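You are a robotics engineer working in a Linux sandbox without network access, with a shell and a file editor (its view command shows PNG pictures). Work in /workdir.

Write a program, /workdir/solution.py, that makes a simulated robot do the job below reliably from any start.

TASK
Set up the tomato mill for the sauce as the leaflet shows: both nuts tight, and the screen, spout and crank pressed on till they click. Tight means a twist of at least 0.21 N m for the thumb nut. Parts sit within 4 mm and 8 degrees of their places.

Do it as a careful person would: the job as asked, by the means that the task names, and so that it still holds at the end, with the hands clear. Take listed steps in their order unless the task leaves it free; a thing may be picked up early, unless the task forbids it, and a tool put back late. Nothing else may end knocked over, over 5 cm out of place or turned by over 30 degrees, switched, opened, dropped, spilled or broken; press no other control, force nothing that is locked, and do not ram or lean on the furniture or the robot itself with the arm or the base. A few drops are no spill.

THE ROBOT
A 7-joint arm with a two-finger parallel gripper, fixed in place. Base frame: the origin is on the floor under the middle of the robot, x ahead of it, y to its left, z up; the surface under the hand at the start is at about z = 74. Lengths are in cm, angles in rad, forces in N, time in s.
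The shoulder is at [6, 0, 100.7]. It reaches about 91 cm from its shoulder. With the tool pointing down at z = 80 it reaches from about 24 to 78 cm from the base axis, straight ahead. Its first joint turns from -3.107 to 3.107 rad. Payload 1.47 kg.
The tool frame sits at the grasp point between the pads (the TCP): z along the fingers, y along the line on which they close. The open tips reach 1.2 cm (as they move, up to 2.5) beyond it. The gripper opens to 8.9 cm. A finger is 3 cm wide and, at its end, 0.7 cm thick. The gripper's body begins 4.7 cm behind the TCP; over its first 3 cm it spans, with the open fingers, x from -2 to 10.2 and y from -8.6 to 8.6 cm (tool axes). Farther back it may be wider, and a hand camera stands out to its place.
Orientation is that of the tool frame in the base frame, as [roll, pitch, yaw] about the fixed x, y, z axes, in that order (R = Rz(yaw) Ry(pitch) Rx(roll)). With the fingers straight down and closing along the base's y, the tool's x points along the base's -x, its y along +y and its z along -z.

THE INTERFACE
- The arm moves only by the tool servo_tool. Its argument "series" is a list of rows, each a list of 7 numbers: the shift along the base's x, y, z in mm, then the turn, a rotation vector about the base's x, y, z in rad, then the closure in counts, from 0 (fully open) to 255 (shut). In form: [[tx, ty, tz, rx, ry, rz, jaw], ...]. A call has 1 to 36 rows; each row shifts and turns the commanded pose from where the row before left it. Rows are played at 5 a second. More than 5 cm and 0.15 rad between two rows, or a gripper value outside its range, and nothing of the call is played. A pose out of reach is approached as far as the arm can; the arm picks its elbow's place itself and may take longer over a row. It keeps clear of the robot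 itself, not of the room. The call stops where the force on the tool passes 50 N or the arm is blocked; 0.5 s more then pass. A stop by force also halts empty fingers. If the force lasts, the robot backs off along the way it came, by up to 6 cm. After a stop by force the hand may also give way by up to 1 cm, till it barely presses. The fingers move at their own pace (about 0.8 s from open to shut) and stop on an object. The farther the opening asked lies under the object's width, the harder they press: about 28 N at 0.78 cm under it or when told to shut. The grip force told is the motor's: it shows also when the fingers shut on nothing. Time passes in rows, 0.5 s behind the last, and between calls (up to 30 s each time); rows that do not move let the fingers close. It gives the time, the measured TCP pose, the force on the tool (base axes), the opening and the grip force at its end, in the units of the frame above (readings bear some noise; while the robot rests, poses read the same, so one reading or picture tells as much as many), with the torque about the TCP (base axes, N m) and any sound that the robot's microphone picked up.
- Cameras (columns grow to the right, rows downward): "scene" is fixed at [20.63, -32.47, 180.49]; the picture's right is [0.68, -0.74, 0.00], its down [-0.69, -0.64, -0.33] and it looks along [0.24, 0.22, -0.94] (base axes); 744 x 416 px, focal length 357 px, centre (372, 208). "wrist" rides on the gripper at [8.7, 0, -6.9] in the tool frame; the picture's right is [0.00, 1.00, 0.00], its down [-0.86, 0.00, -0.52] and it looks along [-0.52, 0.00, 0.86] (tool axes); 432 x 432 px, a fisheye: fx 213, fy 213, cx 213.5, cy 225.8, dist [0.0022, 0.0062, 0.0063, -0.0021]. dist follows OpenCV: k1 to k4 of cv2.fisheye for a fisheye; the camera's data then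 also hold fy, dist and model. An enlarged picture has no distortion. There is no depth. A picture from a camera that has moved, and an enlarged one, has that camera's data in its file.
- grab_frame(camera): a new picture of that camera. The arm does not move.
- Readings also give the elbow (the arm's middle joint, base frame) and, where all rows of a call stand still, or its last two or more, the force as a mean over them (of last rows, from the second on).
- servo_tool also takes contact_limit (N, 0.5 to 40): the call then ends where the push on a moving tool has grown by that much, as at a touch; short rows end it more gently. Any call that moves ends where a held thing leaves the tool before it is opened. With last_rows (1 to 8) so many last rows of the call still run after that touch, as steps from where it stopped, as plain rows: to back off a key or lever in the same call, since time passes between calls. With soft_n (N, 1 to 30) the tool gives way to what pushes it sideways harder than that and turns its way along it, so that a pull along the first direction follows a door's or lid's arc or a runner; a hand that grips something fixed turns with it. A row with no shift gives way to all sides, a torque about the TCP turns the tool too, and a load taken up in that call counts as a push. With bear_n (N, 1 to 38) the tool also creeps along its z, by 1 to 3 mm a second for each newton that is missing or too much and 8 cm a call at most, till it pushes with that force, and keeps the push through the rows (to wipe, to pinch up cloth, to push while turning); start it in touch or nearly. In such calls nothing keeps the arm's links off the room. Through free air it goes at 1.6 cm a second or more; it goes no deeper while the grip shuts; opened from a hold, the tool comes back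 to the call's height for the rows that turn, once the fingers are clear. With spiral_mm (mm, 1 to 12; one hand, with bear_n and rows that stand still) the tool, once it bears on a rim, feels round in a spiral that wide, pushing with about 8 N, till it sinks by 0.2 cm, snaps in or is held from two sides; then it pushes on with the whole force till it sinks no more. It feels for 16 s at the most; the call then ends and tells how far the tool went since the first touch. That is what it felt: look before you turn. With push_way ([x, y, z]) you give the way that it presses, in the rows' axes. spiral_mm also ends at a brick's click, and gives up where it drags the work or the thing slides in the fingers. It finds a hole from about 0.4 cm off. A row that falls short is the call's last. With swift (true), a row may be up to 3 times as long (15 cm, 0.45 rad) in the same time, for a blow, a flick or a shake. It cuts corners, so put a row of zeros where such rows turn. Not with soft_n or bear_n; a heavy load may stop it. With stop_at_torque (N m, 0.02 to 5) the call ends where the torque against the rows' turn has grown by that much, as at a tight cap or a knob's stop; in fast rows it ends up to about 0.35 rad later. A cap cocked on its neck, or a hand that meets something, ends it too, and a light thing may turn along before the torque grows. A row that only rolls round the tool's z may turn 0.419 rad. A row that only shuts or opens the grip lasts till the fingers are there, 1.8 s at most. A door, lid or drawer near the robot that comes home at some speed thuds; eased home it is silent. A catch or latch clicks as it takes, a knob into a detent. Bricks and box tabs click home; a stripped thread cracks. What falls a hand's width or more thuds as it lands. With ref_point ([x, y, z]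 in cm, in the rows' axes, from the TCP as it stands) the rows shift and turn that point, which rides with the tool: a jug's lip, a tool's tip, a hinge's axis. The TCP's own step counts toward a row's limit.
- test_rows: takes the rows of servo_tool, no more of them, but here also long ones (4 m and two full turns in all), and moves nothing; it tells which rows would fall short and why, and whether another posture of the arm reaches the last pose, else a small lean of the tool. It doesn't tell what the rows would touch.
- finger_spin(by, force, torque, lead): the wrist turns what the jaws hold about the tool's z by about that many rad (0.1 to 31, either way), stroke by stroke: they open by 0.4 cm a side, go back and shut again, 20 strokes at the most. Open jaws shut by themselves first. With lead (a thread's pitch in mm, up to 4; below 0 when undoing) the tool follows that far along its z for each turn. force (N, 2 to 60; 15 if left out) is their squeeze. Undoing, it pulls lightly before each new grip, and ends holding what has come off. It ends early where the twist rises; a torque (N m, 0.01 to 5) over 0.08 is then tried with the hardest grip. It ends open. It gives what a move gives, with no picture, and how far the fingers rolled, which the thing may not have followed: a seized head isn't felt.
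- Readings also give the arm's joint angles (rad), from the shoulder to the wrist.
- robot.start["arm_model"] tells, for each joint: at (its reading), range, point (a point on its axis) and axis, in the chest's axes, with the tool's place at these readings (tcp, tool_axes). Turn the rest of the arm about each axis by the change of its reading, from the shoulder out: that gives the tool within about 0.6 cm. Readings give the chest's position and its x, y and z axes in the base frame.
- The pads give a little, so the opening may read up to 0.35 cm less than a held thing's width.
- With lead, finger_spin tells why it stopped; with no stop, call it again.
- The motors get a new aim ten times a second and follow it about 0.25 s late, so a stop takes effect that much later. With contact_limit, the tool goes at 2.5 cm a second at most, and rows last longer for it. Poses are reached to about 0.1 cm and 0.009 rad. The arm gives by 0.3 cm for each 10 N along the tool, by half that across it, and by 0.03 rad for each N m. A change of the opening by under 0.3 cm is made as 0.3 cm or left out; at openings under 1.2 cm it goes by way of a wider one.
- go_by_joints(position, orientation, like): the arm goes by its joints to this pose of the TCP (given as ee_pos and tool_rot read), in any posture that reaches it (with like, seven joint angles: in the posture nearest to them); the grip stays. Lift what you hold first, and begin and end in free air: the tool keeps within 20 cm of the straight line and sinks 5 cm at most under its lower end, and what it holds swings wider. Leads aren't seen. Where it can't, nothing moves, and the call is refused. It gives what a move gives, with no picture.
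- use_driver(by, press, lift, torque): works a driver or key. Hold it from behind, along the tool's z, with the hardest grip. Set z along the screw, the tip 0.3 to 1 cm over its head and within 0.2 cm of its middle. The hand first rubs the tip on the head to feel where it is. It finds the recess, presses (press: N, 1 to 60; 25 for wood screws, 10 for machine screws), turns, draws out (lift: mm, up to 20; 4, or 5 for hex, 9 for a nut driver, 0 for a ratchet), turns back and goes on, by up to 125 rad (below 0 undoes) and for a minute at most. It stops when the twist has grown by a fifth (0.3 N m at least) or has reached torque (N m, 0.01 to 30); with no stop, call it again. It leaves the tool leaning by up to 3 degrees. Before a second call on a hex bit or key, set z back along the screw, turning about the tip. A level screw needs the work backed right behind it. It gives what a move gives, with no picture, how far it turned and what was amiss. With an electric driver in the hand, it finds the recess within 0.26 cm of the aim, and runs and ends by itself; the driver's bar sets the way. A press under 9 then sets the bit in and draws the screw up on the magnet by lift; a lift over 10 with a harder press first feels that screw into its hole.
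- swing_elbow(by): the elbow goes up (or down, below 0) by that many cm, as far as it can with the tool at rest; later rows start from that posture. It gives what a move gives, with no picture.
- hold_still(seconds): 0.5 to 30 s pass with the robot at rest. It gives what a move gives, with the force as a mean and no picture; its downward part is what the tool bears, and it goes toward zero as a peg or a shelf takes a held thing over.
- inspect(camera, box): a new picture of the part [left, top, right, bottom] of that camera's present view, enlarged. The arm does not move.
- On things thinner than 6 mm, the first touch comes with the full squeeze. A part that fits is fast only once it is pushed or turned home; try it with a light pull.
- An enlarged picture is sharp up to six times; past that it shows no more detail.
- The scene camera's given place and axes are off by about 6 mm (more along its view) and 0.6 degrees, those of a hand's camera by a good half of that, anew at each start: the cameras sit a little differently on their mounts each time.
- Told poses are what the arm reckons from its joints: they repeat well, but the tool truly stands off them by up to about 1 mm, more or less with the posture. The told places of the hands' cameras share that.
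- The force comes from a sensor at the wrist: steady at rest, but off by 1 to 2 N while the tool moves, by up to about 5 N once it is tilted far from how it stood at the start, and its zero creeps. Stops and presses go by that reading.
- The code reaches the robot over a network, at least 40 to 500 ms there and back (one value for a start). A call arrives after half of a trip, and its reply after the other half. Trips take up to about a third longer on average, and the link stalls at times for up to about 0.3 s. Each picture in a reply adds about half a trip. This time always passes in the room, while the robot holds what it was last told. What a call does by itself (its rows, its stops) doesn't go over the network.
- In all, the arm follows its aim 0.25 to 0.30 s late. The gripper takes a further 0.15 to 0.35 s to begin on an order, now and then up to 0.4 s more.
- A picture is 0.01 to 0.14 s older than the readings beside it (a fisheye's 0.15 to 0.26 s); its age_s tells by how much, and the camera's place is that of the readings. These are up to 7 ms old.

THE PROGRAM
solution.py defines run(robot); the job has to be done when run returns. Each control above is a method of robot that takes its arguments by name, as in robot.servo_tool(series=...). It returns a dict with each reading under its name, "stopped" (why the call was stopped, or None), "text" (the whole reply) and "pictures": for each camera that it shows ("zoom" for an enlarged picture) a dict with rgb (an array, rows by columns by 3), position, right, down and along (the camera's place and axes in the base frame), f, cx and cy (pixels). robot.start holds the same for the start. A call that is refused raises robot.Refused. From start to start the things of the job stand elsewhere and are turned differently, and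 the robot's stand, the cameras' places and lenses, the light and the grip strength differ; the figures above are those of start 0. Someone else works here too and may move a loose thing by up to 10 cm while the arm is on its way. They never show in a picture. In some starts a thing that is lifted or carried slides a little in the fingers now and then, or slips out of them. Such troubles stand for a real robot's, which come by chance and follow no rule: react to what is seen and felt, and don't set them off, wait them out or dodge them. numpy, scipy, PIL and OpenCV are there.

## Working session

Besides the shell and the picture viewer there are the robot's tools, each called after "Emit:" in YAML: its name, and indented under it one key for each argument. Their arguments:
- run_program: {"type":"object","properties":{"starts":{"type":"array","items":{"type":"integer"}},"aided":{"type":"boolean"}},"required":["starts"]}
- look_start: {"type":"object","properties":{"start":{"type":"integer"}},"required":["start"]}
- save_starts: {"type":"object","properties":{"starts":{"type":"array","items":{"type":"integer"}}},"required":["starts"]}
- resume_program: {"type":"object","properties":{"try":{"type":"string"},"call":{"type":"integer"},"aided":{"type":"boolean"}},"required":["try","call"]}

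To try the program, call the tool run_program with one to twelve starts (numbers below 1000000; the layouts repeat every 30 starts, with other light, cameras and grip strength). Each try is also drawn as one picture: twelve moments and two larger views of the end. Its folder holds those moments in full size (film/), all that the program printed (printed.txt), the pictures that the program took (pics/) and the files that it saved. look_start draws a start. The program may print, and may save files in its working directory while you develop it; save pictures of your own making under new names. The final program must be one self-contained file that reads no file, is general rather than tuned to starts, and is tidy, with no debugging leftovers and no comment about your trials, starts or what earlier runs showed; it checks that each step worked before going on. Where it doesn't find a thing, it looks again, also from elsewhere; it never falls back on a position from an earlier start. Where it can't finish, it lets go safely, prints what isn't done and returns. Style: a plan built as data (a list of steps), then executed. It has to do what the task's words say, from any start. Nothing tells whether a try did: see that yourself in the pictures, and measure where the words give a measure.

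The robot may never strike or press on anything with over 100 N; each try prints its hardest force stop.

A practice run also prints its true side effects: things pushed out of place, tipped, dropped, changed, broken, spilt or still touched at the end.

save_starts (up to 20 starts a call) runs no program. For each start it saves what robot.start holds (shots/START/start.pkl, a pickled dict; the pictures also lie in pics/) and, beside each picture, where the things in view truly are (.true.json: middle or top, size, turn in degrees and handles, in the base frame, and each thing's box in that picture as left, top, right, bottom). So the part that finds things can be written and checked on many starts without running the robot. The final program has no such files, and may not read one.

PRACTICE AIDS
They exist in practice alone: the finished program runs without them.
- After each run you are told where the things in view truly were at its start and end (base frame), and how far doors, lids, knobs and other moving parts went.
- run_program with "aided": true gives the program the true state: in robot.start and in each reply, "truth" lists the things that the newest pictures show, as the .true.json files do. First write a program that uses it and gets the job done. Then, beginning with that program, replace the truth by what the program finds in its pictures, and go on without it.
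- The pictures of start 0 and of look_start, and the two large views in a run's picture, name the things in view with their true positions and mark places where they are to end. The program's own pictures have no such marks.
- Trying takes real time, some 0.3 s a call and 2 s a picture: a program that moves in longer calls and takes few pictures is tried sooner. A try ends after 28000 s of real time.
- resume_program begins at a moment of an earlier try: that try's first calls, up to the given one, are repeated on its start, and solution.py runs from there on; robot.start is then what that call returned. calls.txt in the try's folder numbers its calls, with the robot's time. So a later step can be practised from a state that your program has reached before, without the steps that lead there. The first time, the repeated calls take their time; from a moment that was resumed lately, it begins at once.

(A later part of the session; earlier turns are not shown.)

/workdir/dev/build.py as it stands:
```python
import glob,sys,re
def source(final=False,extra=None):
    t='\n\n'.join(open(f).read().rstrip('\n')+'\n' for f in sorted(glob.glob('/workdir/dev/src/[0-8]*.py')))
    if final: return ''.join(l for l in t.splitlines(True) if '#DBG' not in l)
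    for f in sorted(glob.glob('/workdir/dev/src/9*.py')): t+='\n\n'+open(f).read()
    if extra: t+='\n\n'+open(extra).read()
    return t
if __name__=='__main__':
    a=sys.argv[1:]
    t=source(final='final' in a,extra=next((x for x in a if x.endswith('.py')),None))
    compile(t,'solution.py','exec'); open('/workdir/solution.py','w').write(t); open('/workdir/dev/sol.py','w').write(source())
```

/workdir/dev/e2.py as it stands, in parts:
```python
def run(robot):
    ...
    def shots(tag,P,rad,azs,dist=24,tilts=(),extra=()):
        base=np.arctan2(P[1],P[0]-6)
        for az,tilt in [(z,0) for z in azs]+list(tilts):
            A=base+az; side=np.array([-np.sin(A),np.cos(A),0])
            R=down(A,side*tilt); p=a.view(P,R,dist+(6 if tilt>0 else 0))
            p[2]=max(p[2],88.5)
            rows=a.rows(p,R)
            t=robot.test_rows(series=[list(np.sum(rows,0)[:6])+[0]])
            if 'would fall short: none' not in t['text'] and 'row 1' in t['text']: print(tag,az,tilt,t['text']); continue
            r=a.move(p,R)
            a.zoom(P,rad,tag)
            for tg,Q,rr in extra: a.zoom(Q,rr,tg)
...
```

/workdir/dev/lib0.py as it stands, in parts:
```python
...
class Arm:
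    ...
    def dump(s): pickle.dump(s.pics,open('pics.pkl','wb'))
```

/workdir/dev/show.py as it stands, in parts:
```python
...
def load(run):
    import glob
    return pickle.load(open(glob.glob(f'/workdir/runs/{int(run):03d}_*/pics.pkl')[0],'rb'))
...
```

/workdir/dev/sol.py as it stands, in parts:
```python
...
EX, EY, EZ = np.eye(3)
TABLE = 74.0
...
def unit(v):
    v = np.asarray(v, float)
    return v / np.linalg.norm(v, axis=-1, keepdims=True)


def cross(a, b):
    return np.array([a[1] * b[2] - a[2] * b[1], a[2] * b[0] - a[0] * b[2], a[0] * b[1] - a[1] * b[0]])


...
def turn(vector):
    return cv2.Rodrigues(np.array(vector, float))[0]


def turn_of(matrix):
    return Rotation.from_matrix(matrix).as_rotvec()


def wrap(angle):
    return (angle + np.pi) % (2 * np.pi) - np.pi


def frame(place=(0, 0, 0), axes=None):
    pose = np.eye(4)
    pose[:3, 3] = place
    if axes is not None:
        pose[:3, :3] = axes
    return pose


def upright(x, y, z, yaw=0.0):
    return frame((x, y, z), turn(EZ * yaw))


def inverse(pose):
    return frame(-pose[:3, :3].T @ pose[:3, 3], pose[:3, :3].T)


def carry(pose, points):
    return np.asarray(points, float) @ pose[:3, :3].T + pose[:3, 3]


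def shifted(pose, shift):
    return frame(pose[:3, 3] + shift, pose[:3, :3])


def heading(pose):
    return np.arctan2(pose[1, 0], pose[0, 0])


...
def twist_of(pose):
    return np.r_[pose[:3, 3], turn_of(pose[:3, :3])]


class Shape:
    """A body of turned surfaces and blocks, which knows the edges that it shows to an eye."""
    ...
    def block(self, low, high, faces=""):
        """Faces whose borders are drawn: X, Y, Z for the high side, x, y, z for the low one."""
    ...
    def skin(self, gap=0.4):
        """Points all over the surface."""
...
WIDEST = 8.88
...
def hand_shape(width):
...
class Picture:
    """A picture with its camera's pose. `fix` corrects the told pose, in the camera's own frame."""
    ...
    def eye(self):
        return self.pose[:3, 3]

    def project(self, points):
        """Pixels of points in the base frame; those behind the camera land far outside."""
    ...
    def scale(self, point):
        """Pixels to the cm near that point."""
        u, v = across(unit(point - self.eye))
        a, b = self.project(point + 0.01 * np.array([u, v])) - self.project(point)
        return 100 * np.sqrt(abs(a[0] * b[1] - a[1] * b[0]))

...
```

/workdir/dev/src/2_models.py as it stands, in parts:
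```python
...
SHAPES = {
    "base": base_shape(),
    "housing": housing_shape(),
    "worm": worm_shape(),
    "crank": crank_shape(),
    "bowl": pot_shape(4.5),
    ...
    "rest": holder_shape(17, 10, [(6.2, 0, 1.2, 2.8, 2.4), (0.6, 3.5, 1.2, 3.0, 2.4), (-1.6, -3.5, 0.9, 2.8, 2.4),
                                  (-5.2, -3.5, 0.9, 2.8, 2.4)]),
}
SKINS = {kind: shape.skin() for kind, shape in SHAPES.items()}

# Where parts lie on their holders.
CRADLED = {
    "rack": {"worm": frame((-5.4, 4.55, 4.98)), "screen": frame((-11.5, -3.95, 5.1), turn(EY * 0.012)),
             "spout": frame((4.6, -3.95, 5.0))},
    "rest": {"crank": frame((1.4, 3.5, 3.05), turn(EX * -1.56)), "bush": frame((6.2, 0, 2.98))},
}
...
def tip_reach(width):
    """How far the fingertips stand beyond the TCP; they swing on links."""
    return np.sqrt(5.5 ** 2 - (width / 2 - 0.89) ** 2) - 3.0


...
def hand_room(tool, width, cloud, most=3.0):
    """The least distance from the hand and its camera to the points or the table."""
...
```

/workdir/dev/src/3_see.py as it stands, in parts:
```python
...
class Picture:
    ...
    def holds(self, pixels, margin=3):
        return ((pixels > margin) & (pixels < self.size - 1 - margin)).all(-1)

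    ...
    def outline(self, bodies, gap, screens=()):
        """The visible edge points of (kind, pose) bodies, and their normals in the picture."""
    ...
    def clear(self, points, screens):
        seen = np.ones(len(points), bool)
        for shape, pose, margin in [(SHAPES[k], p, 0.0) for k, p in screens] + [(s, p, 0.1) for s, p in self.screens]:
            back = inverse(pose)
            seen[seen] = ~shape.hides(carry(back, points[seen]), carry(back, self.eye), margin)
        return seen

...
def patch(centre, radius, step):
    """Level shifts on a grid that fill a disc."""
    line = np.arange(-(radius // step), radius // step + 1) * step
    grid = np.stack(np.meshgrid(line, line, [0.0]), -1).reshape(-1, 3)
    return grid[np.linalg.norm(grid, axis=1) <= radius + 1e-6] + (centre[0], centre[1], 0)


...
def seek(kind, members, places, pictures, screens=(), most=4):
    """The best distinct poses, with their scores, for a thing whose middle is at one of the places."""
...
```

View /tmp/m1.png

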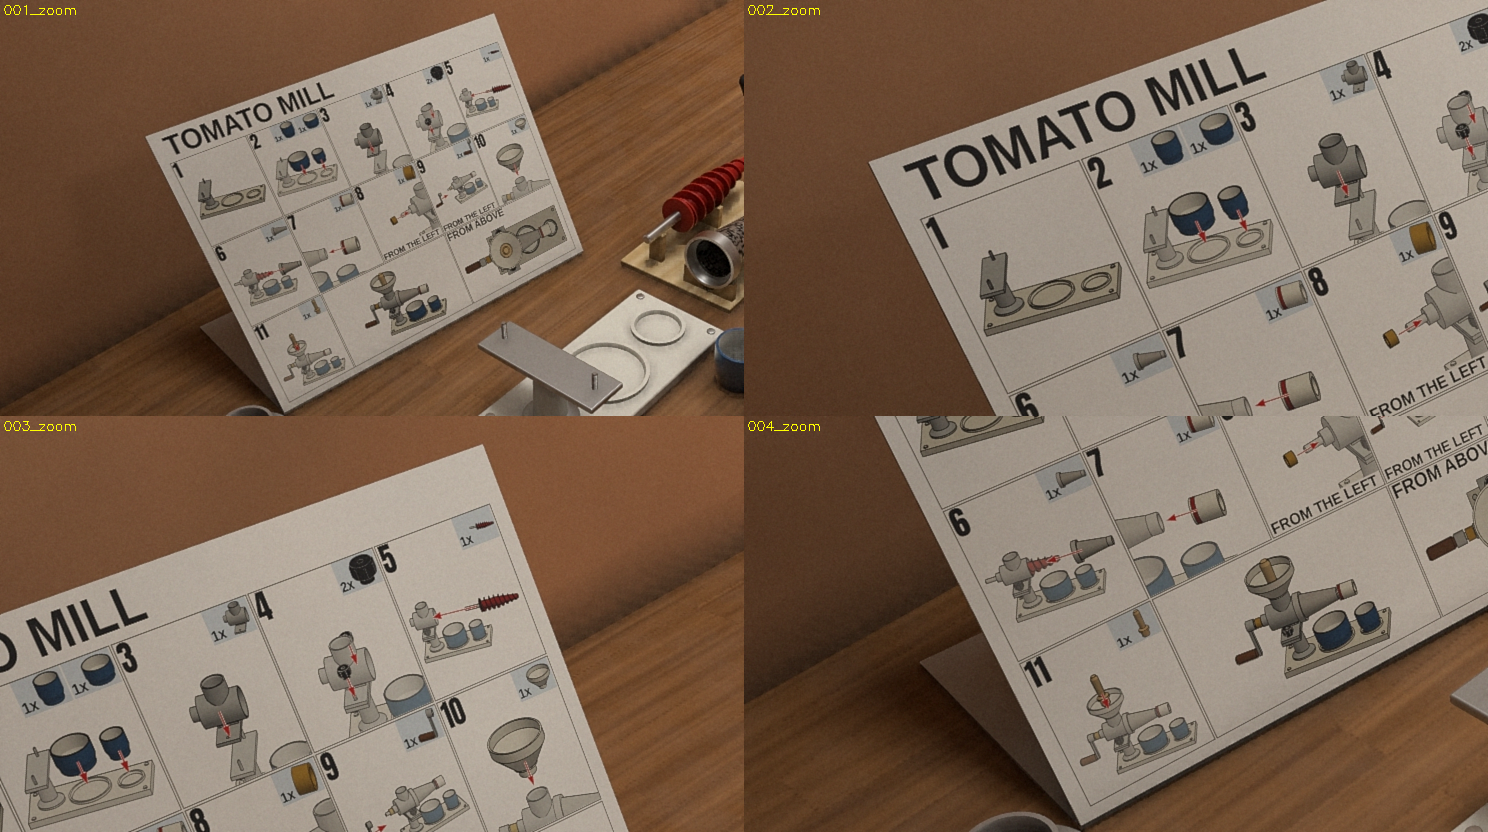

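View /tmp/m0.png

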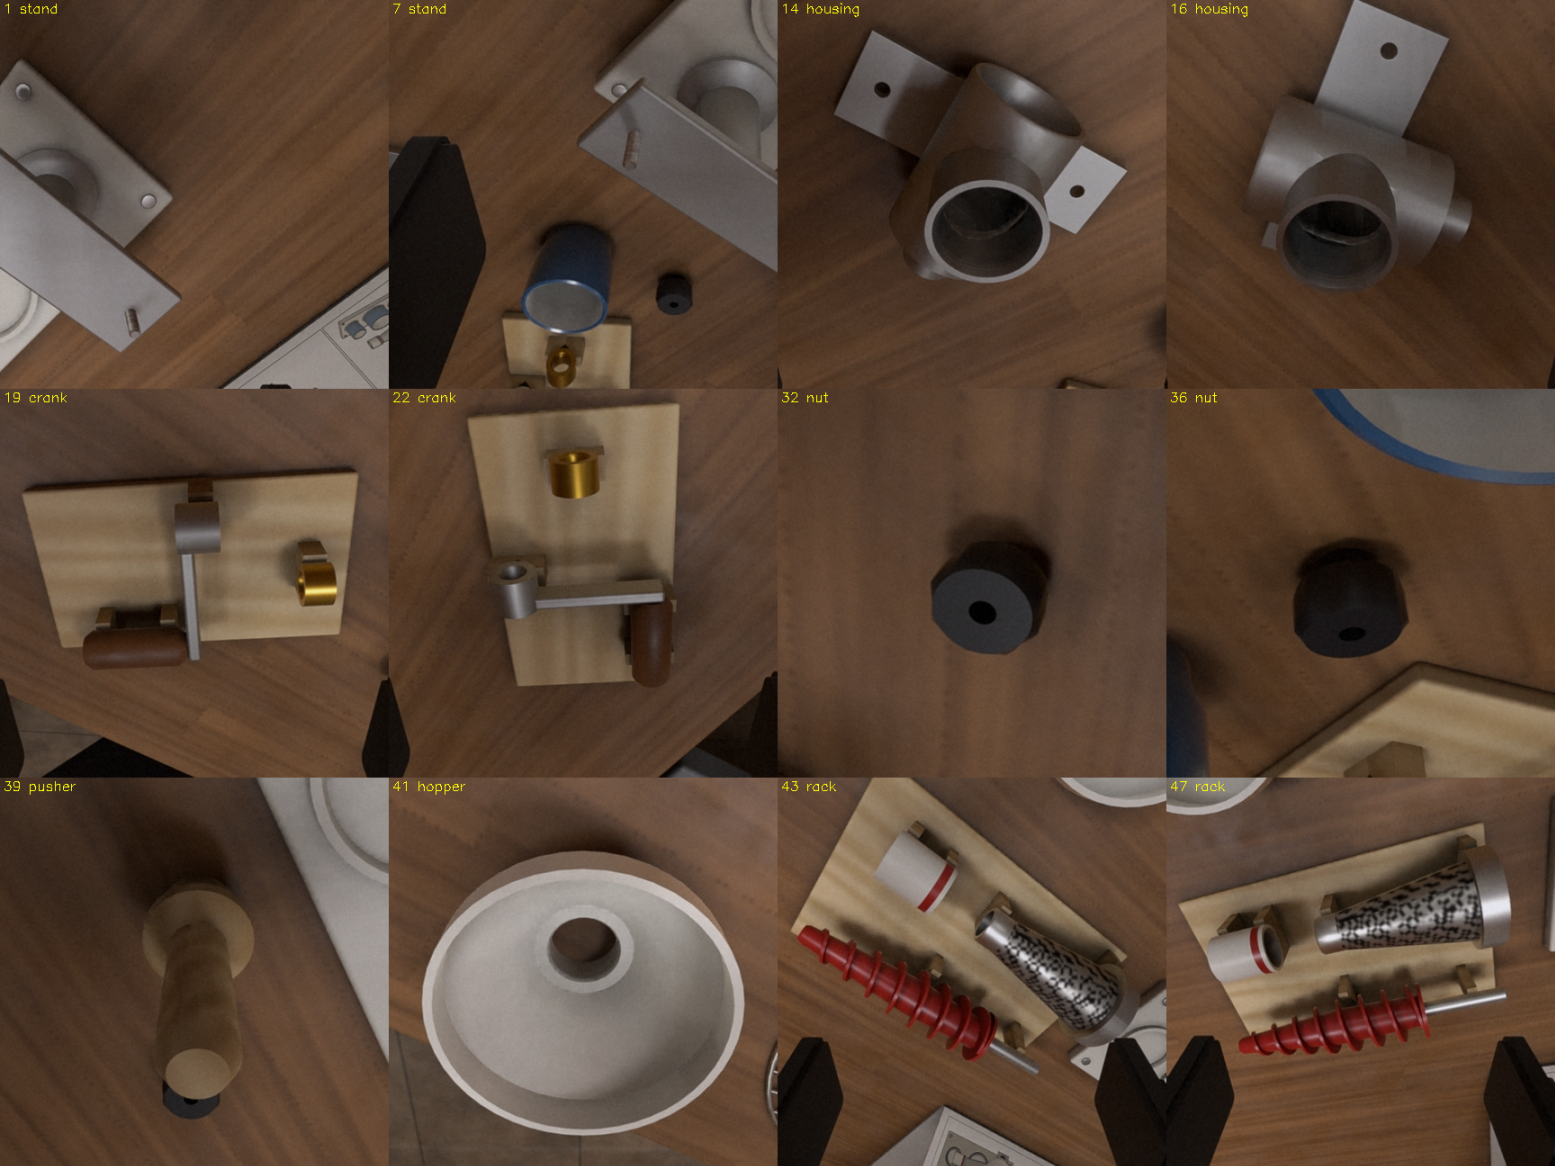

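```bash
cd /workdir/dev; python3 -c "
import pickle,json
d=pickle.load(open('../shots/0/start.pkl','rb'))
for k,v in d.items():
    if k=='pictures': print({c:{a:(b if a!='rgb' else b.shape) for a,b in p.items()} for c,p in v.items()})
    else: print(k,':',str(v)[:1500])
"; head -c 2500 ../runs/006_start0/printed.txt; head -20 ../runs/006_start0/calls.txt | cut -c1-200
```

```text
stopped : None
text : time_s: 0.0
ee_pos: [38.22, 20.79, 109.65]
tool_rot: [-3.141, 0.0, 3.141]
force: [0.0, 0.0, 0.0]
torque: [0.0, 0.0, 0.0]
gripper_width: 8.88
grasp_force: 0.0
joint angles: [0.988, -0.339, -0.339, 1.99, -0.112, 1.473, -2.463]
elbow: [4.69, -5.21, 130.0]
chest position: [0.01, -0.0, 100.7]
chest axes: [[1.0, 0.0, 0.0], [0.0, 1.0, 0.0], [0.0, 0.0, 1.0]]
time_s : 0.0
ee_pos : [38.22, 20.79, 109.65]
tool_rot : [-3.141, 0.0, 3.141]
force : [0.0, 0.0, 0.0]
torque : [0.0, 0.0, 0.0]
gripper_width : 8.88
grasp_force : 0.0
joint angles : [0.988, -0.339, -0.339, 1.99, -0.112, 1.473, -2.463]
elbow : [4.69, -5.21, 130.0]
chest position : [0.01, -0.0, 100.7]
chest axes : [[1.0, 0.0, 0.0], [0.0, 1.0, 0.0], [0.0, 0.0, 1.0]]
{'scene': {'position': array([ 20.63, -32.47, 180.49]), 'right': array([ 0.678 , -0.7351,  0.    ]), 'down': array([-0.6935, -0.6397, -0.3315]), 'along': array([ 0.2436,  0.2247, -0.9435]), 'f': 357.2, 'cx': 372.0, 'cy': 208.0, 'age_s': 0.106, 'rgb': (416, 744, 3)}, 'wrist': {'position': array([ 29.54,  20.89, 116.52]), 'right': array([-9.e-04,  1.e+00, -6.e-04]), 'down': array([0.8564, 0.0011, 0.5163]), 'along': array([ 5.163e-01, -1.000e-04, -8.564e-01]), 'f': 213.0, 'cx': 213.5, 'cy': 225.8, 'fy': 213.0, 'dist': array([ 0.0022,  0.0062,  0.0063, -0.0021]), 'model': 'fisheye', 'age_s': 0.237, 'rgb': (432, 432, 3)}}
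arm_model : {'at': [0.98821, -0.33859, -0.3379, 1.9895, -0.111, 1.47376, -2.46266], 'range': [[-3.05433, 3.05433], [-2.02458, 2.05949], [-3.05433, 3.05433], [-0.05236, 3.15905], [-3.05433, 3.05433], [-1.65806, 3.10669], [-3.05433, 3.05433]], 'point': [[6.0, 0.0, 0.0], [6.0, 0.0, 0.0], [0.64, -8.13, 27.64], [4.67, -5.18, 29.28], [32.32, 16.03, 33.62], [32.32, 16.03, 33.62], [38.23, 20.8, 23.92]], 'axis': [[0.0, 0.0, 1.0], [-0.835, 0.5502, 0.0], [-0.1828, -0.2774, 0.9432], [-0.6158, 0.7802, 0.1101], [0.7745, 0.625, -0.0972], [-0.628, 0.7782, -0.0002], [-0.0001, -0.0004, -1.0]], 'slides': [False, False, False, False, False, False, False], 'tcp': [38.23, 20.79, 8.94], 'tool_axes': [[-1.0, -0.0001, 0.0001], [-0.0001, 1.0, -0.0004], [-0.0001, -0.0004, -1.0]]}
go t 1.9 real 1.6 [ 44.99  -5.03 100.02] [3.142, 0.002, 1.571] [ 0.058 -0.279 -0.168  2.231 -0.052  1.189 -1.655] None w 8.88 [0.1, -0.2, -0.3]
time_s: 1.9
ee_pos: [44.99, -5.03, 100.02]
tool_rot: [3.142, 0.002, 1.571]
force: [0.1, -0.2, -0.3]
torque: [0.02, 0.01, -0.01]
gripper_width: 8.88
grasp_force: 0.1
joint angles: [0.058, -0.279, -0.168, 2.231, -0.052, 1.189, -1.655]
elbow: [2.91, -1.1, 130.3]
chest position: [0.01, -0.0, 100.7]
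chest axes: [[1.0, -0.0001, 0.0], [0.0001, 1.0, 0.0], [0.0, 0.0, 1.0]]
(0.05, 0, 0) t 2.9 real 2.4 [ 45.    -5.02 100.  ] [-3.14, 0.0, 1.569] [ 0.059 -0.279 -0.169  2.231 -0.051  1.189 -1.653] None w 8.88 [0.0, 0.2, -0.3]
(0.05, 0, 0) t 3.9 real 3.2 [45.16 -5.   99.98] [-3.14, 0.0, 1.569] [ 0.059 -0.274 -0.169  2.225 -0.049  1.189 -1.655] None w 8.88 [0.2, 0.2, 0.0]
(0.05, 0, 0) t 4.9 real 4.0 [45.16 -5.   99.98] [-3.14, 0.0, 1.569] [ 0.059 -0.274 -0.169  2.225 -0.049  1.189 -1.655] None w 8.88 [0.1, 0.1, -0.2]
(0, 0, 0) t 5.9 real 4.7 [45.16 -5.   99.98] [-3.14, 0.0, 1.569] [ 0.059 -0.274 -0.169  2.225 -0.049  1.189 -1.655] None w 8.88 [0.1, 0.0, -0.1]
(0, 0, 0) t 6.9 real 5.9 [45.16 -5.   99.98] [-3.14, 0.0, 1.569] [ 0.059 -0.274 -0.169  2.225 -0.049  1.189 -1.655] None w 8.88 [0.2, 0.0, -0.2]
(0, 0.1, 0) t 7.9 real 6.7 [45.17 -4.86 99.97] [-3.14, 0.0, 1.569] [ 0.061 -0.274 -0.168  2.225 -0.049  1.189 -1.651] None w 8.88 [0.4, 0.0, -0.5]
(0, -0.1, 0) t 8.9 real 7.6 [45.15 -5.04 99.98] [-3.14, 0.0, 1.569] [ 0.059 -0.274 -0.169  2.225 -0.049  1.189 -1.655] None w 8.88 [0.2, 0.1, -0.1]
(0, 0, 0.1) t 10.0 real 8.7 [ 45.14  -5.02 100.06] [-3.14, 0.0, 1.569] [ 0.059 -0.276 -0.169  2.224 -0.049  1.192 -1.655] None w 8.88 [0.3, 0.1, -0.2]
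(0, 0, -0.1) t 11.0 real 9.5 [45.16 -5.02 99.96] [-3.14, 0.0, 1.569] [ 0.059 -0.274 -0.169  2.225 -0.049  1.189 -1.655] None w 8.88 [0.2, 0.0, -0.2]
(3, 0, 0) t 12.0 real 10.6 [ 48.15  -5.   100.01] [-3.138, 0.0, 1.569] [ 0.066 -0.171 -0.173  2.126 -0.031  1.187 -1.66 ] None w 8.88 [0.2, 0.0, 0.0]
(0, 0, 0) t 13.0 real 11.4 [ 48.11  -4.98 100.01] [-3.14, 0.0, 1.569] [ 0.066 -0.175 -0.173  2.129 -0.031  1.185 -1.66 ] None w 8.88 [0.1, 0.1, -0.1]
(-3, 0, 0) t 14.0 real 12.3 [45.11 -4.98 99.99] [3.142, 0.0, 1.569] [ 0.061 -0.278 -0.169  2.227 -0.049  1.187 -1.655] None w 8.88 [-0.3, 0.2, -0.3]
(0, 0, 0) t 15.0 real 13.1 [ 45.15  -5.   100.01] [-3.14, 0.0, 1.569] [ 0.061 -0.274 -0.171  2.224 -0.049  1.19  -1.655] None w 8.88 [0.1, 0.1, -0.4]
(0, 0, 0.004) t 16.1 real 14.0 [ 45.15  -5.   100.01] [-3.11 1.9 s go_by_joints
2 2.9 s servo_tool
3 3.9 s servo_tool
4 4.9 s servo_tool
5 5.9 s servo_tool
6 6.9 s servo_tool
7 7.9 s servo_tool
8 8.9 s servo_tool
9 10.0 s servo_tool
10 11.0 s servo_tool
11 12.0 s servo_tool
12 13.0 s servo_tool
13 14.0 s servo_tool
14 15.0 s servo_tool
15 16.1 s servo_tool
16 17.0 s servo_tool
17 18.0 s servo_tool
18 19.1 s servo_tool
19 20.1 s servo_tool
20 21.1 s servo_tool
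```

```bash
cd /workdir/dev; python3 -c "
import pickle,json,numpy as np
for i in range(30):
    d=pickle.load(open(f'../shots/{i}/start.pkl','rb'))
    print(i,d['ee_pos'],np.round(d['tool_rot'],2),np.round(d['chest position'],1),np.round(d['pictures']['scene']['position']),np.round(d['joint angles'],1))
" | cut -c1-200
```

```text
0 [38.22, 20.79, 109.65] [-3.14  0.    3.14] [  0.   -0.  100.7] [ 21. -32. 180.] [ 1.  -0.3 -0.3  2.  -0.1  1.5 -2.5]
1 [41.97, 10.94, 106.63] [3.14 0.   3.14] [ -0.   -0.  100.7] [ 17.  28. 188.] [ 1.4 -0.6 -0.8  2.1 -0.4  1.5 -2.5]
2 [35.25, 25.05, 110.57] [ 3.14  0.   -3.14] [ -0.    0.  100.7] [ 32. -14. 186.] [ 0.8 -0.3 -0.   2.  -0.   1.5 -2.4]
3 [39.16, -0.05, 111.92] [-3.14 -0.    3.14] [ -0.    0.  100.7] [ 14.   6. 186.] [ 1.4 -0.9 -0.8  2.  -0.6  1.8 -2.4]
4 [28.04, 37.42, 110.86] [-3.14  0.    3.14] [ -0.   -0.  100.7] [ 37.  14. 187.] [ 1.  -0.1  0.   1.8  0.   1.5 -2.1]
5 [41.39, -33.72, 106.42] [ 3.14  0.   -3.14] [  0.   -0.  100.7] [ 21.  -3. 187.] [-1.2  0.   0.5  1.7 -0.   1.4  2.4]
6 [7.46, -38.85, 112.95] [-3.14 -0.   -3.14] [  0.   -0.  100.7] [ 27. -24. 185.] [-1.5 -0.3 -0.   1.9 -0.   1.6  1.6]
7 [43.24, 5.31, 110.36] [3.14 0.   3.13] [ -0.   -0.  100.7] [ 32.   6. 188.] [ 1.5 -0.7 -0.9  2.  -0.5  1.7 -2.5]
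8 [37.79, 37.73, 106.83] [-3.14  0.    3.14] [  0.    0.  100.7] [ 35.  17. 189.] [ 0.9  0.   0.   1.7  0.   1.4 -2.3]
9 [40.12, -14.35, 111.98] [3.14 0.   3.14] [ -0.   -0.  100.7] [  6. -12. 215.] [-0.6 -0.4  0.2  2.   0.1  1.5  2.7]
10 [44.1, -17.39, 105.1] [ 3.14  0.   -3.14] [  0.    0.  100.7] [ -7.  42. 147.] [-0.8 -0.2  0.3  2.   0.1  1.3  2.6]
11 [40.81, 34.45, 106.61] [-3.14  0.   -3.14] [  0.   -0.  100.7] [ 10.  17. 216.] [ 0.8  0.   0.   1.7 -0.   1.4 -2.4]
12 [39.02, 24.83, 106.46] [-3.14  0.   -3.14] [  0.    0.  100.7] [ 12.  -0. 213.] [ 0.8 -0.2 -0.1  2.  -0.   1.4 -2.5]
13 [38.25, 25.69, 111.53] [3.14 0.   3.14] [ -0.   -0.  100.7] [ 25. -30. 216.] [ 0.7 -0.2 -0.   1.8 -0.   1.5 -2.5]
14 [20.54, 36.5, 105.12] [ 3.14  0.   -3.14] [ -0.    0.  100.7] [ 25.  23. 187.] [ 1.2 -0.3  0.   2.1  0.   1.3 -2. ]
15 [37.3, 11.9, 109.81] [3.14 0.   3.14] [ -0.   -0.  100.7] [ 29.  11. 189.] [ 1.2 -0.6 -0.6  2.1 -0.3  1.6 -2.4]
16 [43.54, -15.69, 105.77] [-3.14  0.   -3.14] [ -0.    0.  100.7] [ 18. -10. 188.] [-0.7 -0.3  0.3  2.   0.1  1.4  2.7]
17 [39.19, 0.38, 107.31] [3.14 0.   3.14] [  0.    0.  100.7] [  6.  38. 179.] [ 1.4 -1.  -0.8  2.1 -0.7  1.8 -2.4]
18 [47.48, 24.44, 113.34] [-3.14  0.   -3.14] [ -0.    0.  100.7] [ 29. -15. 186.] [ 0.3  0.   0.2  1.5 -0.   1.6 -2.6]
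19 [11.46, 40.2, 110.34] [3.14 0.   3.14] [  0.   -0.  100.7] [ 17.  34. 187.] [ 1.4 -0.2  0.   1.9  0.   1.5 -1.7]
20 [22.11, 33.16, 103.12] [-3.14  0.    3.14] [ -0.    0.  100.7] [ 24.  25. 186.] [ 1.1 -0.4 -0.   2.2 -0.   1.3 -2. ]
21 [37.54, -11.28, 107.43] [-3.14  0.    3.14] [  0.   -0.  100.7] [ 35.  -8. 186.] [-1.5 -0.8  0.8  2.2  0.5  1.6  2.3]
22 [39.98, 18.53, 110.42] [-3.14  0.    3.14] [ -0.   -0.  100.7] [ 12.   5. 220.] [ 1.2 -0.4 -0.5  2.  -0.2  1.5 -2.5]
23 [37.44, 27.14, 111.14] [-3.14 -0.   -3.14] [  0.    0.  100.7] [ 28. -11. 214.] [ 0.8 -0.2 -0.   1.8 -0.   1.5 -2.4]
24 [42.17, 20.1, 113.26] [-3.14  0.   -3.14] [  0.   -0.  100.7] [ 15. -20. 215.] [ 1.1 -0.2 -0.5  1.8 -0.1  1.6 -2.5]
25 [17.33, 48.48, 108.63] [ 3.14  0.   -3.14] [ -0.   -0.  100.7] [ 50.  -0. 181.] [ 1.3  0.1  0.   1.6 -0.   1.5 -1.8]
26 [39.11, 1.89, 113.38] [3.14 0.   3.14] [ -0.    0.  100.7] [ 18.  -6. 219.] [ 1.5 -0.9 -0.8  2.  -0.6  1.9 -2.4]
27 [15.78, 41.29, 110.9] [ 3.14  0.   -3.14] [  0.    0.  100.7] [ 47.  -2. 186.] [ 1.3 -0.2  0.   1.8  0.   1.5 -1.8]
28 [37.08, 12.69, 107.52] [-3.14  0.    3.14] [ -0.   -0.  100.7] [ 27.  20. 183.] [ 1.2 -0.6 -0.6  2.2 -0.3  1.5 -2.4]
29 [39.88, 23.44, 106.63] [-3.14  0.   -3.14] [  0.   -0.  100.7] [ 22. -58. 215.] [ 0.9 -0.2 -0.2  2.  -0.1  1.4 -2.5]
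```

```bash
cd /workdir/dev; cat > src/4_arm.py <<'EOF'
# ---------------------------------------------------------------- the arm

class Trouble(Exception):
    """Something did not go as planned."""


class Chain:
    """The arm's kinematics, for choosing postures and for seeing ahead where the tool will pass."""

    def __init__(self, start):
        model = start["arm_model"]
        chest = frame(start["chest position"], np.transpose(start["chest axes"]))
        self.zero = np.array(model["at"])
        self.low, self.high = np.transpose(model["range"])
        self.points = carry(chest, model["point"])
        self.axes = unit(model["axis"]) @ chest[:3, :3].T
        self.tool = chest @ frame(model["tcp"], Rotation.from_matrix(np.transpose(model["tool_axes"])).as_matrix())
        self.shoulder = self.points[0]

    def forward(self, joints):
        """The tool's pose, and a point and the direction of each joint's axis."""
        axes, place, lines = np.eye(3), np.zeros(3), []
        for point, axis, angle in zip(self.points, self.axes, joints - self.zero):
            lines.append((axes @ point + place, axes @ axis))
            axes = axes @ turn(axis * angle)
            place = lines[-1][0] - axes @ point
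        return (frame(place, axes) @ self.tool, *np.swapaxes(lines, 0, 1))

    def solve(self, goal, seed=None, swing=0.0):
        """A posture that reaches the goal with room to spare, or None. `swing` sets the elbow aside."""
        out = goal[:3, 3] - 15 * goal[:3, 2] - self.shoulder
        joints = np.array([np.arctan2(out[1], out[0]), 0, swing, 1.7, 0, 1.3, 0] if seed is None else seed, float)
        rest = swing if seed is None else seed[2]
        for i in range(40):
            pose, points, axes = self.forward(joints)
            error = np.r_[(goal[:3, 3] - pose[:3, 3]) / 30, cv2.Rodrigues(goal[:3, :3] @ pose[:3, :3].T)[0].ravel()]
            if i > 5 and np.linalg.norm(error) < 1e-3:
                joints[6] = wrap(joints[6])
                inside = ((joints > self.low + 0.15) & (joints < self.high - 0.15)).all()
                return joints if inside and joints[3] > 0.6 else None
            slopes = np.vstack([np.cross(axes, pose[:3, 3] - points).T / 30, axes.T])
            back = slopes.T @ np.linalg.inv(slopes @ slopes.T + 1e-3 * np.eye(6))
            wish = np.array([0, 0, rest - joints[2], 0, -0.2 * joints[4], 0, 0]) * (i < 8)
            step = back @ (error - slopes @ wish) + wish
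            joints += step / max(1, abs(step[:6]).max() / 0.5)
            joints[:6] = np.clip(joints[:6], self.low[:6], self.high[:6])
        return None

    def follow(self, goals):
        """Postures for poses that the tool is to pass on short straight ways, or None."""
        for swing in (0.0, 0.6, -0.6):
            postures = [self.solve(goals[0], swing=swing)]
            for goal in goals[1:]:
                if postures[-1] is not None:
                    postures.append(self.solve(goal, postures[-1]))
            if postures[-1] is not None and np.ptp(postures, axis=0).max() < 1.5:
                return postures
        return None


class Arm:
    """The robot's controls in terms of poses. `aim` is the commanded pose, `tool` the measured one."""

    def __init__(self, robot):
        self.robot, self.chain = robot, Chain(robot.start)
        self.counts, self.clicks = 0, 0
        self.aim = self.note(robot.start).copy()

    def note(self, reply):
        self.reply = reply
        self.tool = frame(reply["ee_pos"], Rotation.from_euler("xyz", reply["tool_rot"]).as_matrix())
        self.joints, self.width = np.array(reply["joint angles"]), reply["gripper_width"]
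        self.force, self.torque = np.array(reply["force"]), np.array(reply["torque"])
        self.clicks += "click" in reply["text"]
        return self.tool

    def play(self, rows, **limits):
        """Plays rows of (shift, turn); tells whether they ran to their end."""
        series = [[*map(float, 10 * row[:3]), *map(float, row[3:]), self.counts] for row in rows]
        self.note(self.robot.servo_tool(series=series, **limits))
        for row in rows:
            self.aim = frame(self.aim[:3, 3] + row[:3], turn(row[3:]) @ self.aim[:3, :3])
        if self.reply["stopped"] or "bear_n" in limits or "soft_n" in limits:
            self.aim = self.tool
        return not self.reply["stopped"]

    def line(self, goal, pace=2.0, **limits):
        """Goes straight to the goal, `pace` cm a row; tells whether it got there."""
        way = np.r_[goal[:3, 3] - self.aim[:3, 3], turn_of(goal[:3, :3] @ self.aim[:3, :3].T)]
        count = int(max(np.linalg.norm(way[:3]) / pace, np.linalg.norm(way[3:]) / 0.1)) + 1
        return all(self.play([way / count] * min(36, count - done), **limits) for done in range(0, count, 36))

    def jaws(self, width):
        self.counts = int(np.clip(round((WIDEST - width) / WIDEST * 253.4), 0, 255))
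        self.play([np.zeros(6)])

    def swing(self, goal, posture):
        """Goes by the joints."""
        axes = goal[:3, :3]
        angles = np.arctan2(axes[2, 1], axes[2, 2]), -np.arcsin(np.clip(axes[2, 0], -1, 1)), heading(goal)
        self.note(self.robot.go_by_joints(position=goal[:3, 3].tolist(), orientation=list(map(float, angles)),
                                          like=posture.tolist()))
        self.aim = self.tool if self.reply["stopped"] else goal
        return not self.reply["stopped"]

    def rest(self):
        self.note(self.robot.hold_still(seconds=0.5))


class Camera:
    """The camera on the hand. `fix` is how its true mounting differs from the told one."""

    def __init__(self, arm):
        self.arm, self.fix = arm, np.eye(4)
        self.lens = arm.robot.grab_frame(camera="wrist")["pictures"]["wrist"]
        self.told = inverse(arm.tool) @ Picture(self.lens).told

    @property
    def mount(self):
        return self.told @ self.fix

    def developed(self, data):
        return Picture(data, self.fix, (hand_shape(self.arm.width), self.arm.tool))

    def wide(self):
        return self.developed(self.arm.robot.grab_frame(camera="wrist")["pictures"]["wrist"])

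    def zoom(self, points, margin=0.6):
        """An enlarged picture of the points and of `margin` cm round them."""
        view = Picture(self.lens)
        view.pose = self.arm.tool @ self.mount
        pixels = np.clip(view.project(points), 0, view.size)
        low, high = pixels.min(0), pixels.max(0)
        half = np.clip((high - low).max() / 2 + margin * view.scale(points.mean(0)), view.size[0] / 12, 0.4 * view.size[0])
        middle = np.clip((low + high) / 2, half, view.size - half)
        box = [int(v) for v in (*(middle - half), *(middle + half))]
        return self.developed(self.arm.robot.inspect(camera="wrist", box=box)["pictures"]["zoom"])
EOF
python3 build.py; cat > t2.py <<'EOF'
from sol import *
import pickle,time
np.set_printoptions(precision=2,suppress=True,linewidth=170)
d=pickle.load(open('../shots/0/start.pkl','rb')); c=Chain(d)
for i in (1,5,6,14):
    e=pickle.load(open(f'../shots/{i}/start.pkl','rb'))
    p=c.forward(np.array(e['joint angles']))[0]; print(p[:3,3]-e['ee_pos'],turn_of(p[:3,:3]@Rotation.from_euler('xyz',e['tool_rot']).as_matrix().T))
down=np.diag([1.,-1,-1])
t=time.time()
for r in (25,30,40,60,70,72,74,76,78,80,82,84):
    print(r,[ (lambda q: None if q is None else q[0][[1,3,5]].round(2).tolist())(c.follow([frame((6+r,0,80),turn(EY*-l)@down@turn(EZ*1.5))])) for l in (0,.2,.4,.6)])
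print(time.time()-t)
for r in (35,40,45,50,55):
  for yaw in (0,.4,-.4):
    print(r,yaw,[ (lambda q: None if q is None else q[0].round(2).tolist())(c.follow([frame((6+r,10,84),turn(EZ*yaw)@turn(EY*-l)@down)])) for l in (.8,1.05)])
EOF
python3 t2.py
```

```text
[0.03 0.06 0.03] [0. 0. 0.]
[-0.01 -0.05  0.02] [-0.  0. -0.]
[0.   0.03 0.02] [-0. -0. -0.]
[ 0.1   0.   -0.01] [-0.  0. -0.]
25 [[-0.43, 3.01, 0.56], None, None, None]
30 [[-0.23, 2.84, 0.53], [-0.34, 2.99, 0.29], None, None]
40 [[0.08, 2.5, 0.56], [0.01, 2.67, 0.26], [0.01, 2.82, -0.09], [0.11, 2.93, -0.49]]
60 [[0.63, 1.66, 0.85], [0.53, 1.9, 0.52], [0.48, 2.08, 0.18], [0.5, 2.21, -0.17]]
70 [[1.03, 0.94, 1.16], [0.84, 1.36, 0.75], [0.75, 1.61, 0.38], [0.73, 1.78, 0.04]]
72 [[1.21, 0.62, 1.31], [0.92, 1.21, 0.81], [0.81, 1.5, 0.43], [0.78, 1.68, 0.08]]
74 [None, [1.02, 1.03, 0.89], [0.88, 1.37, 0.49], [0.84, 1.58, 0.13]]
76 [None, [1.15, 0.79, 1.0], [0.96, 1.23, 0.55], [0.9, 1.46, 0.19]]
78 [None, None, [1.05, 1.06, 0.63], [0.97, 1.33, 0.25]]
80 [None, None, [1.17, 0.83, 0.74], [1.04, 1.19, 0.31]]
82 [None, None, None, [1.14, 1.0, 0.4]]
84 [None, None, None, [1.28, 0.74, 0.52]]
0.4251258373260498
35 0 [None, None]
35 0.4 [None, None]
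35 -0.4 [[-0.74, -0.73, 1.24, 2.93, -0.92, -0.05, 1.92], [-0.74, -1.14, 1.52, 2.96, -0.86, -0.16, 2.23]]
40 0 [[-1.33, -0.48, 1.68, 2.96, -0.16, -0.62, 0.72], [-1.47, -0.93, 1.98, 2.98, 0.03, -1.03, 1.02]]
40 0.4 [[0.16, 0.11, -0.13, 2.95, -0.41, -0.73, 0.07], [0.25, 0.46, -0.21, 2.93, -0.34, -1.31, 0.01]]
40 -0.4 [[-1.06, -0.75, 1.43, 2.78, -0.95, -0.15, 1.92], [-1.0, -1.22, 1.6, 2.84, -0.75, -0.31, 2.13]]
45 0 [[-1.74, -0.36, 2.07, 2.8, 0.04, -0.58, 0.43], [-0.01, 0.53, 0.48, 2.75, 0.5, -1.23, -0.19]]
45 0.4 [[0.3, 0.21, -0.3, 2.77, -0.54, -0.68, 0.2], [0.3, 0.48, -0.29, 2.78, -0.4, -1.2, 0.09]]
45 -0.4 [[0.24, 0.05, 0.1, 2.53, -1.73, 0.51, 2.31], [-1.21, -1.27, 1.63, 2.69, -0.77, -0.38, 2.12]]
50 0 [[0.33, 0.3, 0.07, 2.6, 0.56, -0.59, -0.21], [0.15, 0.52, 0.25, 2.62, 0.43, -1.08, -0.14]]
50 0.4 [[0.06, 0.3, -0.08, 2.6, -0.57, -0.59, 0.21], [0.28, 0.53, -0.29, 2.61, -0.45, -1.09, 0.16]]
50 -0.4 [[0.26, 0.18, 0.02, 2.37, -1.72, 0.48, 2.25], [0.27, 0.21, 0.13, 2.43, -2.01, 0.78, 2.6]]
55 0 [[0.48, 0.39, -0.16, 2.44, 0.42, -0.49, -0.1], [0.26, 0.56, 0.09, 2.47, 0.38, -0.95, -0.1]]
55 0.4 [[-0.18, 0.4, 0.19, 2.43, -0.53, -0.48, 0.14], [0.09, 0.57, -0.11, 2.45, -0.47, -0.96, 0.13]]
55 -0.4 [[0.28, 0.3, -0.03, 2.21, -1.67, 0.44, 2.17], [0.31, 0.32, 0.04, 2.27, -2.01, 0.72, 2.56]]
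```

```bash
cd /workdir/dev; python3 - <<'EOF'
import re
p='src/2_models.py'; s=open(p).read()
s=s.replace('''                                  (-5.2, -3.5, 0.9, 2.8, 2.4)]),
}
SKINS = {kind: shape.skin() for kind, shape in SHAPES.items()}
''','''                                  (-5.2, -3.5, 0.9, 2.8, 2.4)]),
    "leaflet": Shape().block((-21, 0, -0.2), (21, 30.5, 0), "Z"),
}
SKINS = {kind: shape.skin(1.0 if kind == "leaflet" else 0.4) for kind, shape in SHAPES.items()}
LEAFLET = frame((7, 21, 0), turn(EX * 1.055))
''')
open(p,'w').write(s)
EOF
cat > src/5_bench.py <<'EOF'
# ---------------------------------------------------------------- the bench

DOWN = np.diag([1.0, -1.0, -1.0])
OVER_LOOSE_THINGS = TABLE + 13


def kind_of(name):
    return name.split()[-1]


class Bench:
    """Knows where the things are and takes the hand about among them."""

    def __init__(self, robot):
        self.arm = Arm(robot)
        self.camera = Camera(self.arm)
        self.poses = {}
        self.held, self.in_hand = None, None

    def bodies(self, without=()):
        return [(kind_of(name), pose) for name, pose in self.poses.items() if name not in without]

    def cloud(self, without=()):
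        return np.vstack([np.empty((0, 3))] + [carry(pose, SKINS[kind]) for kind, pose in self.bodies(without)])

    def azimuth(self, point):
        out = point - self.arm.chain.shoulder
        return np.arctan2(out[1], out[0])

    def load(self):
        """Points on the fingertips and on what they hold, in the tool frame."""
        tips = np.array([(0, 0, tip_reach(self.arm.width))])
        return np.vstack([tips, carry(self.in_hand, SKINS[kind_of(self.held)][::5])]) if self.held else tips

    def raised(self, tool, level):
        """The pose lifted till all of its load is over the level, and drawn in till the arm reaches it."""
        rise = max(0.0, level - carry(tool, self.load())[:, 2].min())
        inward = -turn(EZ * self.azimuth(tool[:3, 3])) @ EX
        return [shifted(tool, rise * EZ + draw * inward) for draw in (0, 2, 4, 7, 10, 14, -3, -6)] if rise > 0.3 else []

    def travel(self, goal, posture):
        """Goes by the joints, over raised waypoints where the direct way is not clear."""
        arm, cloud, load = self.arm, self.cloud([self.held]), self.load()
        tree = cKDTree(cloud)

        def room(tool):
            return min(hand_room(tool, arm.width, cloud), tree.query(carry(tool, load), distance_upper_bound=3)[0].min())

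        def least_room(route):
            least = 3.0
            for (a, first), (b, last) in zip(route, route[1:]):
                count = int(abs(last - first).max() / 0.15 + np.linalg.norm(b[:3, 3] - a[:3, 3]) / 3) + 2
                for joints in np.linspace(first, last, count + 1)[1:-1]:
                    tool = arm.chain.forward(joints)[0]
                    ends = np.linalg.norm(tool[:2, 3] - [arm.tool[:2, 3], goal[:2, 3]], axis=1)
                    floor = OVER_LOOSE_THINGS - 2 - 2 * max(0.0, 8 - ends.min())
                    least = min(least, room(tool), carry(tool, load)[:, 2].min() - floor + 2)
            return least

        def waypoint(tool, seed, level):
            options = ((pose, arm.chain.solve(pose, seed)) for pose in self.raised(tool, level))
            return next(([option] for option in options if option[1] is not None and abs(option[1][6] - seed[6]) < 1.5), [])

        wanted, tried = min(2.0, 0.8 * room(arm.tool), 0.8 * room(goal)), []
        for level in (0, *(OVER_LOOSE_THINGS + np.arange(1, 32, 5))):
            route = [(arm.tool, arm.joints), *waypoint(arm.tool, arm.joints, level), *waypoint(goal, posture, level),
                     (goal, posture)]
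            tried.append((least_room(route), route))
            if tried[-1][0] >= wanted:
                break
        least, route = max(tried, key=lambda item: item[0])
        if least < min(0.5, wanted):
            raise Trouble("no clear way for the hand")
        for (a, first), (b, last) in zip(route, route[1:]):
            legs = int(max(abs(last - first)[:6].max() / 1.2, abs(last[6] - first[6]) / 3.0)) + 1
            for joints in np.linspace(first, last, legs + 1)[1:]:
                if not arm.swing(b if np.allclose(joints, last) else arm.chain.forward(joints)[0], joints):
                    raise Trouble(f"the arm was stopped on its way: {arm.reply['stopped']}")

    def vantage(self, point, distance, yaw, tilt=0.0):
        """The tool pose from which the camera, on the side `yaw` of the hand, looks at the point.
        With a tilt of 0 the tool is upright, with 0.54 the camera looks straight down."""
        axes = turn(EZ * yaw) @ turn(EY * -tilt) @ DOWN
        mount = self.camera.mount
        return frame(point - axes @ (mount[:3, 3] + distance * mount[:3, 2]), axes)

    def visit(self, tools):
        """Goes to the first of the poses that is in reach and in free air; tells whether there was one."""
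        cloud = self.cloud([self.held])
        for tool in tools:
            postures = self.arm.chain.follow([tool])
            if postures and hand_room(tool, self.arm.width, cloud) > 2.5:
                self.travel(tool, postures[0])
                self.arm.rest()
                return True
        return False
EOF
cat > src/6_survey.py <<'EOF'
# ---------------------------------------------------------------- finding the things

ALONE = np.eye(4)
LEVEL = np.array([1, 1, 0.05, 0, 0, 0.1])


def group(name):
    """The thing with all that lies on it, as (kind, pose in the group)."""
    return [(kind_of(name), ALONE), *CRADLED.get(name, {}).items()]


def calibrate(bench, pose):
    """Fits the base and the camera's mounting together to pictures from all round."""
    middle, pictures = carry(pose, (9, 0, 3)), []
    for side in (-2.3, -0.8, 0.8, 2.3):
        yaw = bench.azimuth(middle) + side
        if bench.visit(bench.vantage(middle, distance, yaw) for distance in (32, 36, 28)):
            pictures += [bench.camera.zoom(carry(pose, SKINS["base"])),
                         bench.camera.zoom(carry(pose, [(0, -7.3, 9), (0, 7.3, 9)]), 2.0)]
    match = fit(group("base"), pose, pictures, (1, 1, 0.02, 0.001, 0.001, 0.05), reaches=(0.9, 0.6, 0.4, 0.25, 0.15, 0.1, 0.08),
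                camera_slack=(0.4, 0.4, 0.4, 0.008, 0.008, 0.008))
    if len(pictures) < 6 or match.share < 0.5:
        return False
    bench.camera.fix = bench.camera.fix @ match.fix
    bench.poses.update(base=match.pose, leaflet=match.pose @ LEAFLET)
    return True


def find_base(bench):
    shoulder = bench.arm.chain.shoulder
    places = patch(shoulder, 80, 0.8)
    places = places[np.linalg.norm(places[:, :2] - shoulder[:2], axis=1) > 30]
    for azimuth in (None, 0.3, -0.5, 1.1, -1.3, 1.9):
        if azimuth is not None:
            point = np.r_[shoulder[:2], TABLE] + 42 * turn(EZ * azimuth) @ EX
            bench.visit([bench.vantage(point, 48, azimuth, 0.54)])
        for score, pose in seek("base", group("base"), places, [bench.camera.wide()], most=2):
            middle = carry(pose, (9, 0, 3))
            if score < 0.15 or not bench.visit(bench.vantage(middle, 42, bench.azimuth(middle) + side, 0.3) for side in (1.5, -1.5, 0)):
                continue
            match = fit(group("base"), pose, [bench.camera.zoom(carry(pose, SKINS["base"]), 3.0)], (2, 2, 0.3, 0.005, 0.005, 0.1),
                        reaches=(2.0, 1.5, 1.0, 0.7, 0.5, 0.3, 0.2))
            if match.share > 0.45:
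                bench.poses.update(base=match.pose, leaflet=match.pose @ LEAFLET)
                if calibrate(bench, upright(*match.pose[:2, 3], TABLE, heading(match.pose))):
                    return
    raise Trouble("the mill's base was not found")
EOF
cat > src/9_dbg.py <<'EOF'
# ---- debug harness
import pickle, time, sys, os
np.set_printoptions(precision=2, suppress=True, linewidth=200)
LOG = []
def log(*a):
    s = ' '.join(f'{x:.3f}' if isinstance(x, (float, np.floating)) else str(x) for x in a)
    with open('log.txt', 'a') as f: f.write(s + '\n')

class Spy:
    def __init__(s, robot, n=0):
        s.r = robot; s.start = robot.start; s.Refused = robot.Refused; s.n = n; s.t0 = time.time(); s.truth = None
    def __getattr__(s, name):
        f = getattr(s.r, name)
        def call(**k):
            try: r = f(**k)
            except Exception as e:
                log('  REFUSED', name, str(e)[:300]); raise
            s.n += 1
            if 'truth' in r: s.truth = r['truth']
            if name not in ('inspect', 'grab_frame', 'test_rows'):
                known = ('time_s','ee_pos','tool_rot','force:','torque','gripper_width','grasp_force','joint angles','elbow','chest','joints allow','truth')
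                extra = [l for l in r['text'].split('\n') if l.strip() and not l.startswith(known)]
                kk = {a: b for a, b in k.items() if a not in ('series', 'position', 'orientation', 'like')}
                d = np.sum(k['series'], 0)[:3] / 10 if 'series' in k else ''
                log(f"  #{s.n} {name[:5]} t{r['time_s']:.0f} r{time.time()-s.t0:.0f}", d, kk or '', np.array(r['ee_pos']), 'F', np.round(r['force'], 1), 'T', np.array(r['torque']), 'w', r['gripper_width'], r['grasp_force'],
                    np.array(r['joint angles']) if name == 'go_by_joints' else '', ' | '.join(extra)[:400])
            return r
        return call

def pose_str(p): return f"{p[:3,3]} yaw {np.degrees(heading(p)):.1f}"

def draw(pic, bodies, screens=(), col=(0, 255, 0), im=None, k=1):
    if im is None:
        im = np.ascontiguousarray(pic.rgb[:, :, ::-1].astype(np.uint8))
        if k != 1: im = cv2.resize(im, None, fx=k, fy=k, interpolation=cv2.INTER_CUBIC)
    if bodies:
        pts, _ = pic.outline(bodies, max(0.08, 5 / pic.scale(bodies[0][1][:3, 3])), screens)
        px = pic.project(pts)
        for u, v in px[pic.holds(px)]: cv2.circle(im, (int(round(((u + .5) * k - .5) * 16)), int(round(((v + .5) * k - .5) * 16))), 11, col, -1, cv2.LINE_AA, 4)
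    return im

_fit = fit
NFIT = [0]
def fit(members, pose, pictures, slack, pivot=None, reaches=(0.3, 0.15, 0.08), screens=(), camera_slack=None):
    t = time.time()
    m = _fit(members, pose, pictures, slack, pivot, reaches, screens, camera_slack)
    if QUIET: return m
    NFIT[0] += 1
    pv = frame(pose[:3, 3]) if pivot is None else pivot
    d = twist_of(inverse(pv) @ m.pose @ inverse(pose) @ pv)
    log(f' fit{NFIT[0]}', '+'.join(k for k, _ in members), f'share {m.share:.2f}', pose_str(m.pose), 'moved', d[:3], np.degrees(d[3:]), ('fix ' + str(twist_of(m.fix).round(4).tolist())) if camera_slack is not None else '', f'{time.time()-t:.1f}s')
    os.makedirs('fits', exist_ok=True)
    ims = []
    for p in pictures[:4]:
        keep = p.pose; p.pose = keep @ m.fix
        im = draw(p, [(k, m.pose @ pl) for k, pl in members], screens); p.pose = keep
        cv2.putText(im, f'{NFIT[0]} {members[0][0]} {m.share:.2f}', (3, 14), 0, .5, (0, 255, 255), 1); ims.append(im)
    if ims: cv2.imwrite(f'fits/{NFIT[0]:03d}.jpg', np.hstack(ims), [1, 88])
    return m
QUIET = False
EOF
cat > x1.py <<'EOF'
def run(robot):
    robot = Spy(robot); b = Bench(robot); out = []
    try:
        find_base(b)
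        base = b.poses['base']
        for x in (-30, 3, 36):
            pt = carry(base, (x, -6, 0)); az = b.azimuth(pt)
            ok = b.visit(b.vantage(pt, 44, az + s, 0.5) for s in (0, .5, -.5))
            r = robot.grab_frame(camera='wrist')
            out.append(dict(data=r['pictures']['wrist'], tool=b.arm.tool, width=b.arm.width, truth=r.get('truth')))
        print('base', pose_str(base), twist_of(b.camera.fix).round(3))
    finally:
        pickle.dump(dict(pics=out, poses=b.poses, fix=b.camera.fix, start=robot.start.get('truth')), open('survey.pkl', 'wb'))
EOF
python3 build.py x1.py
```

```text
(no output)
```

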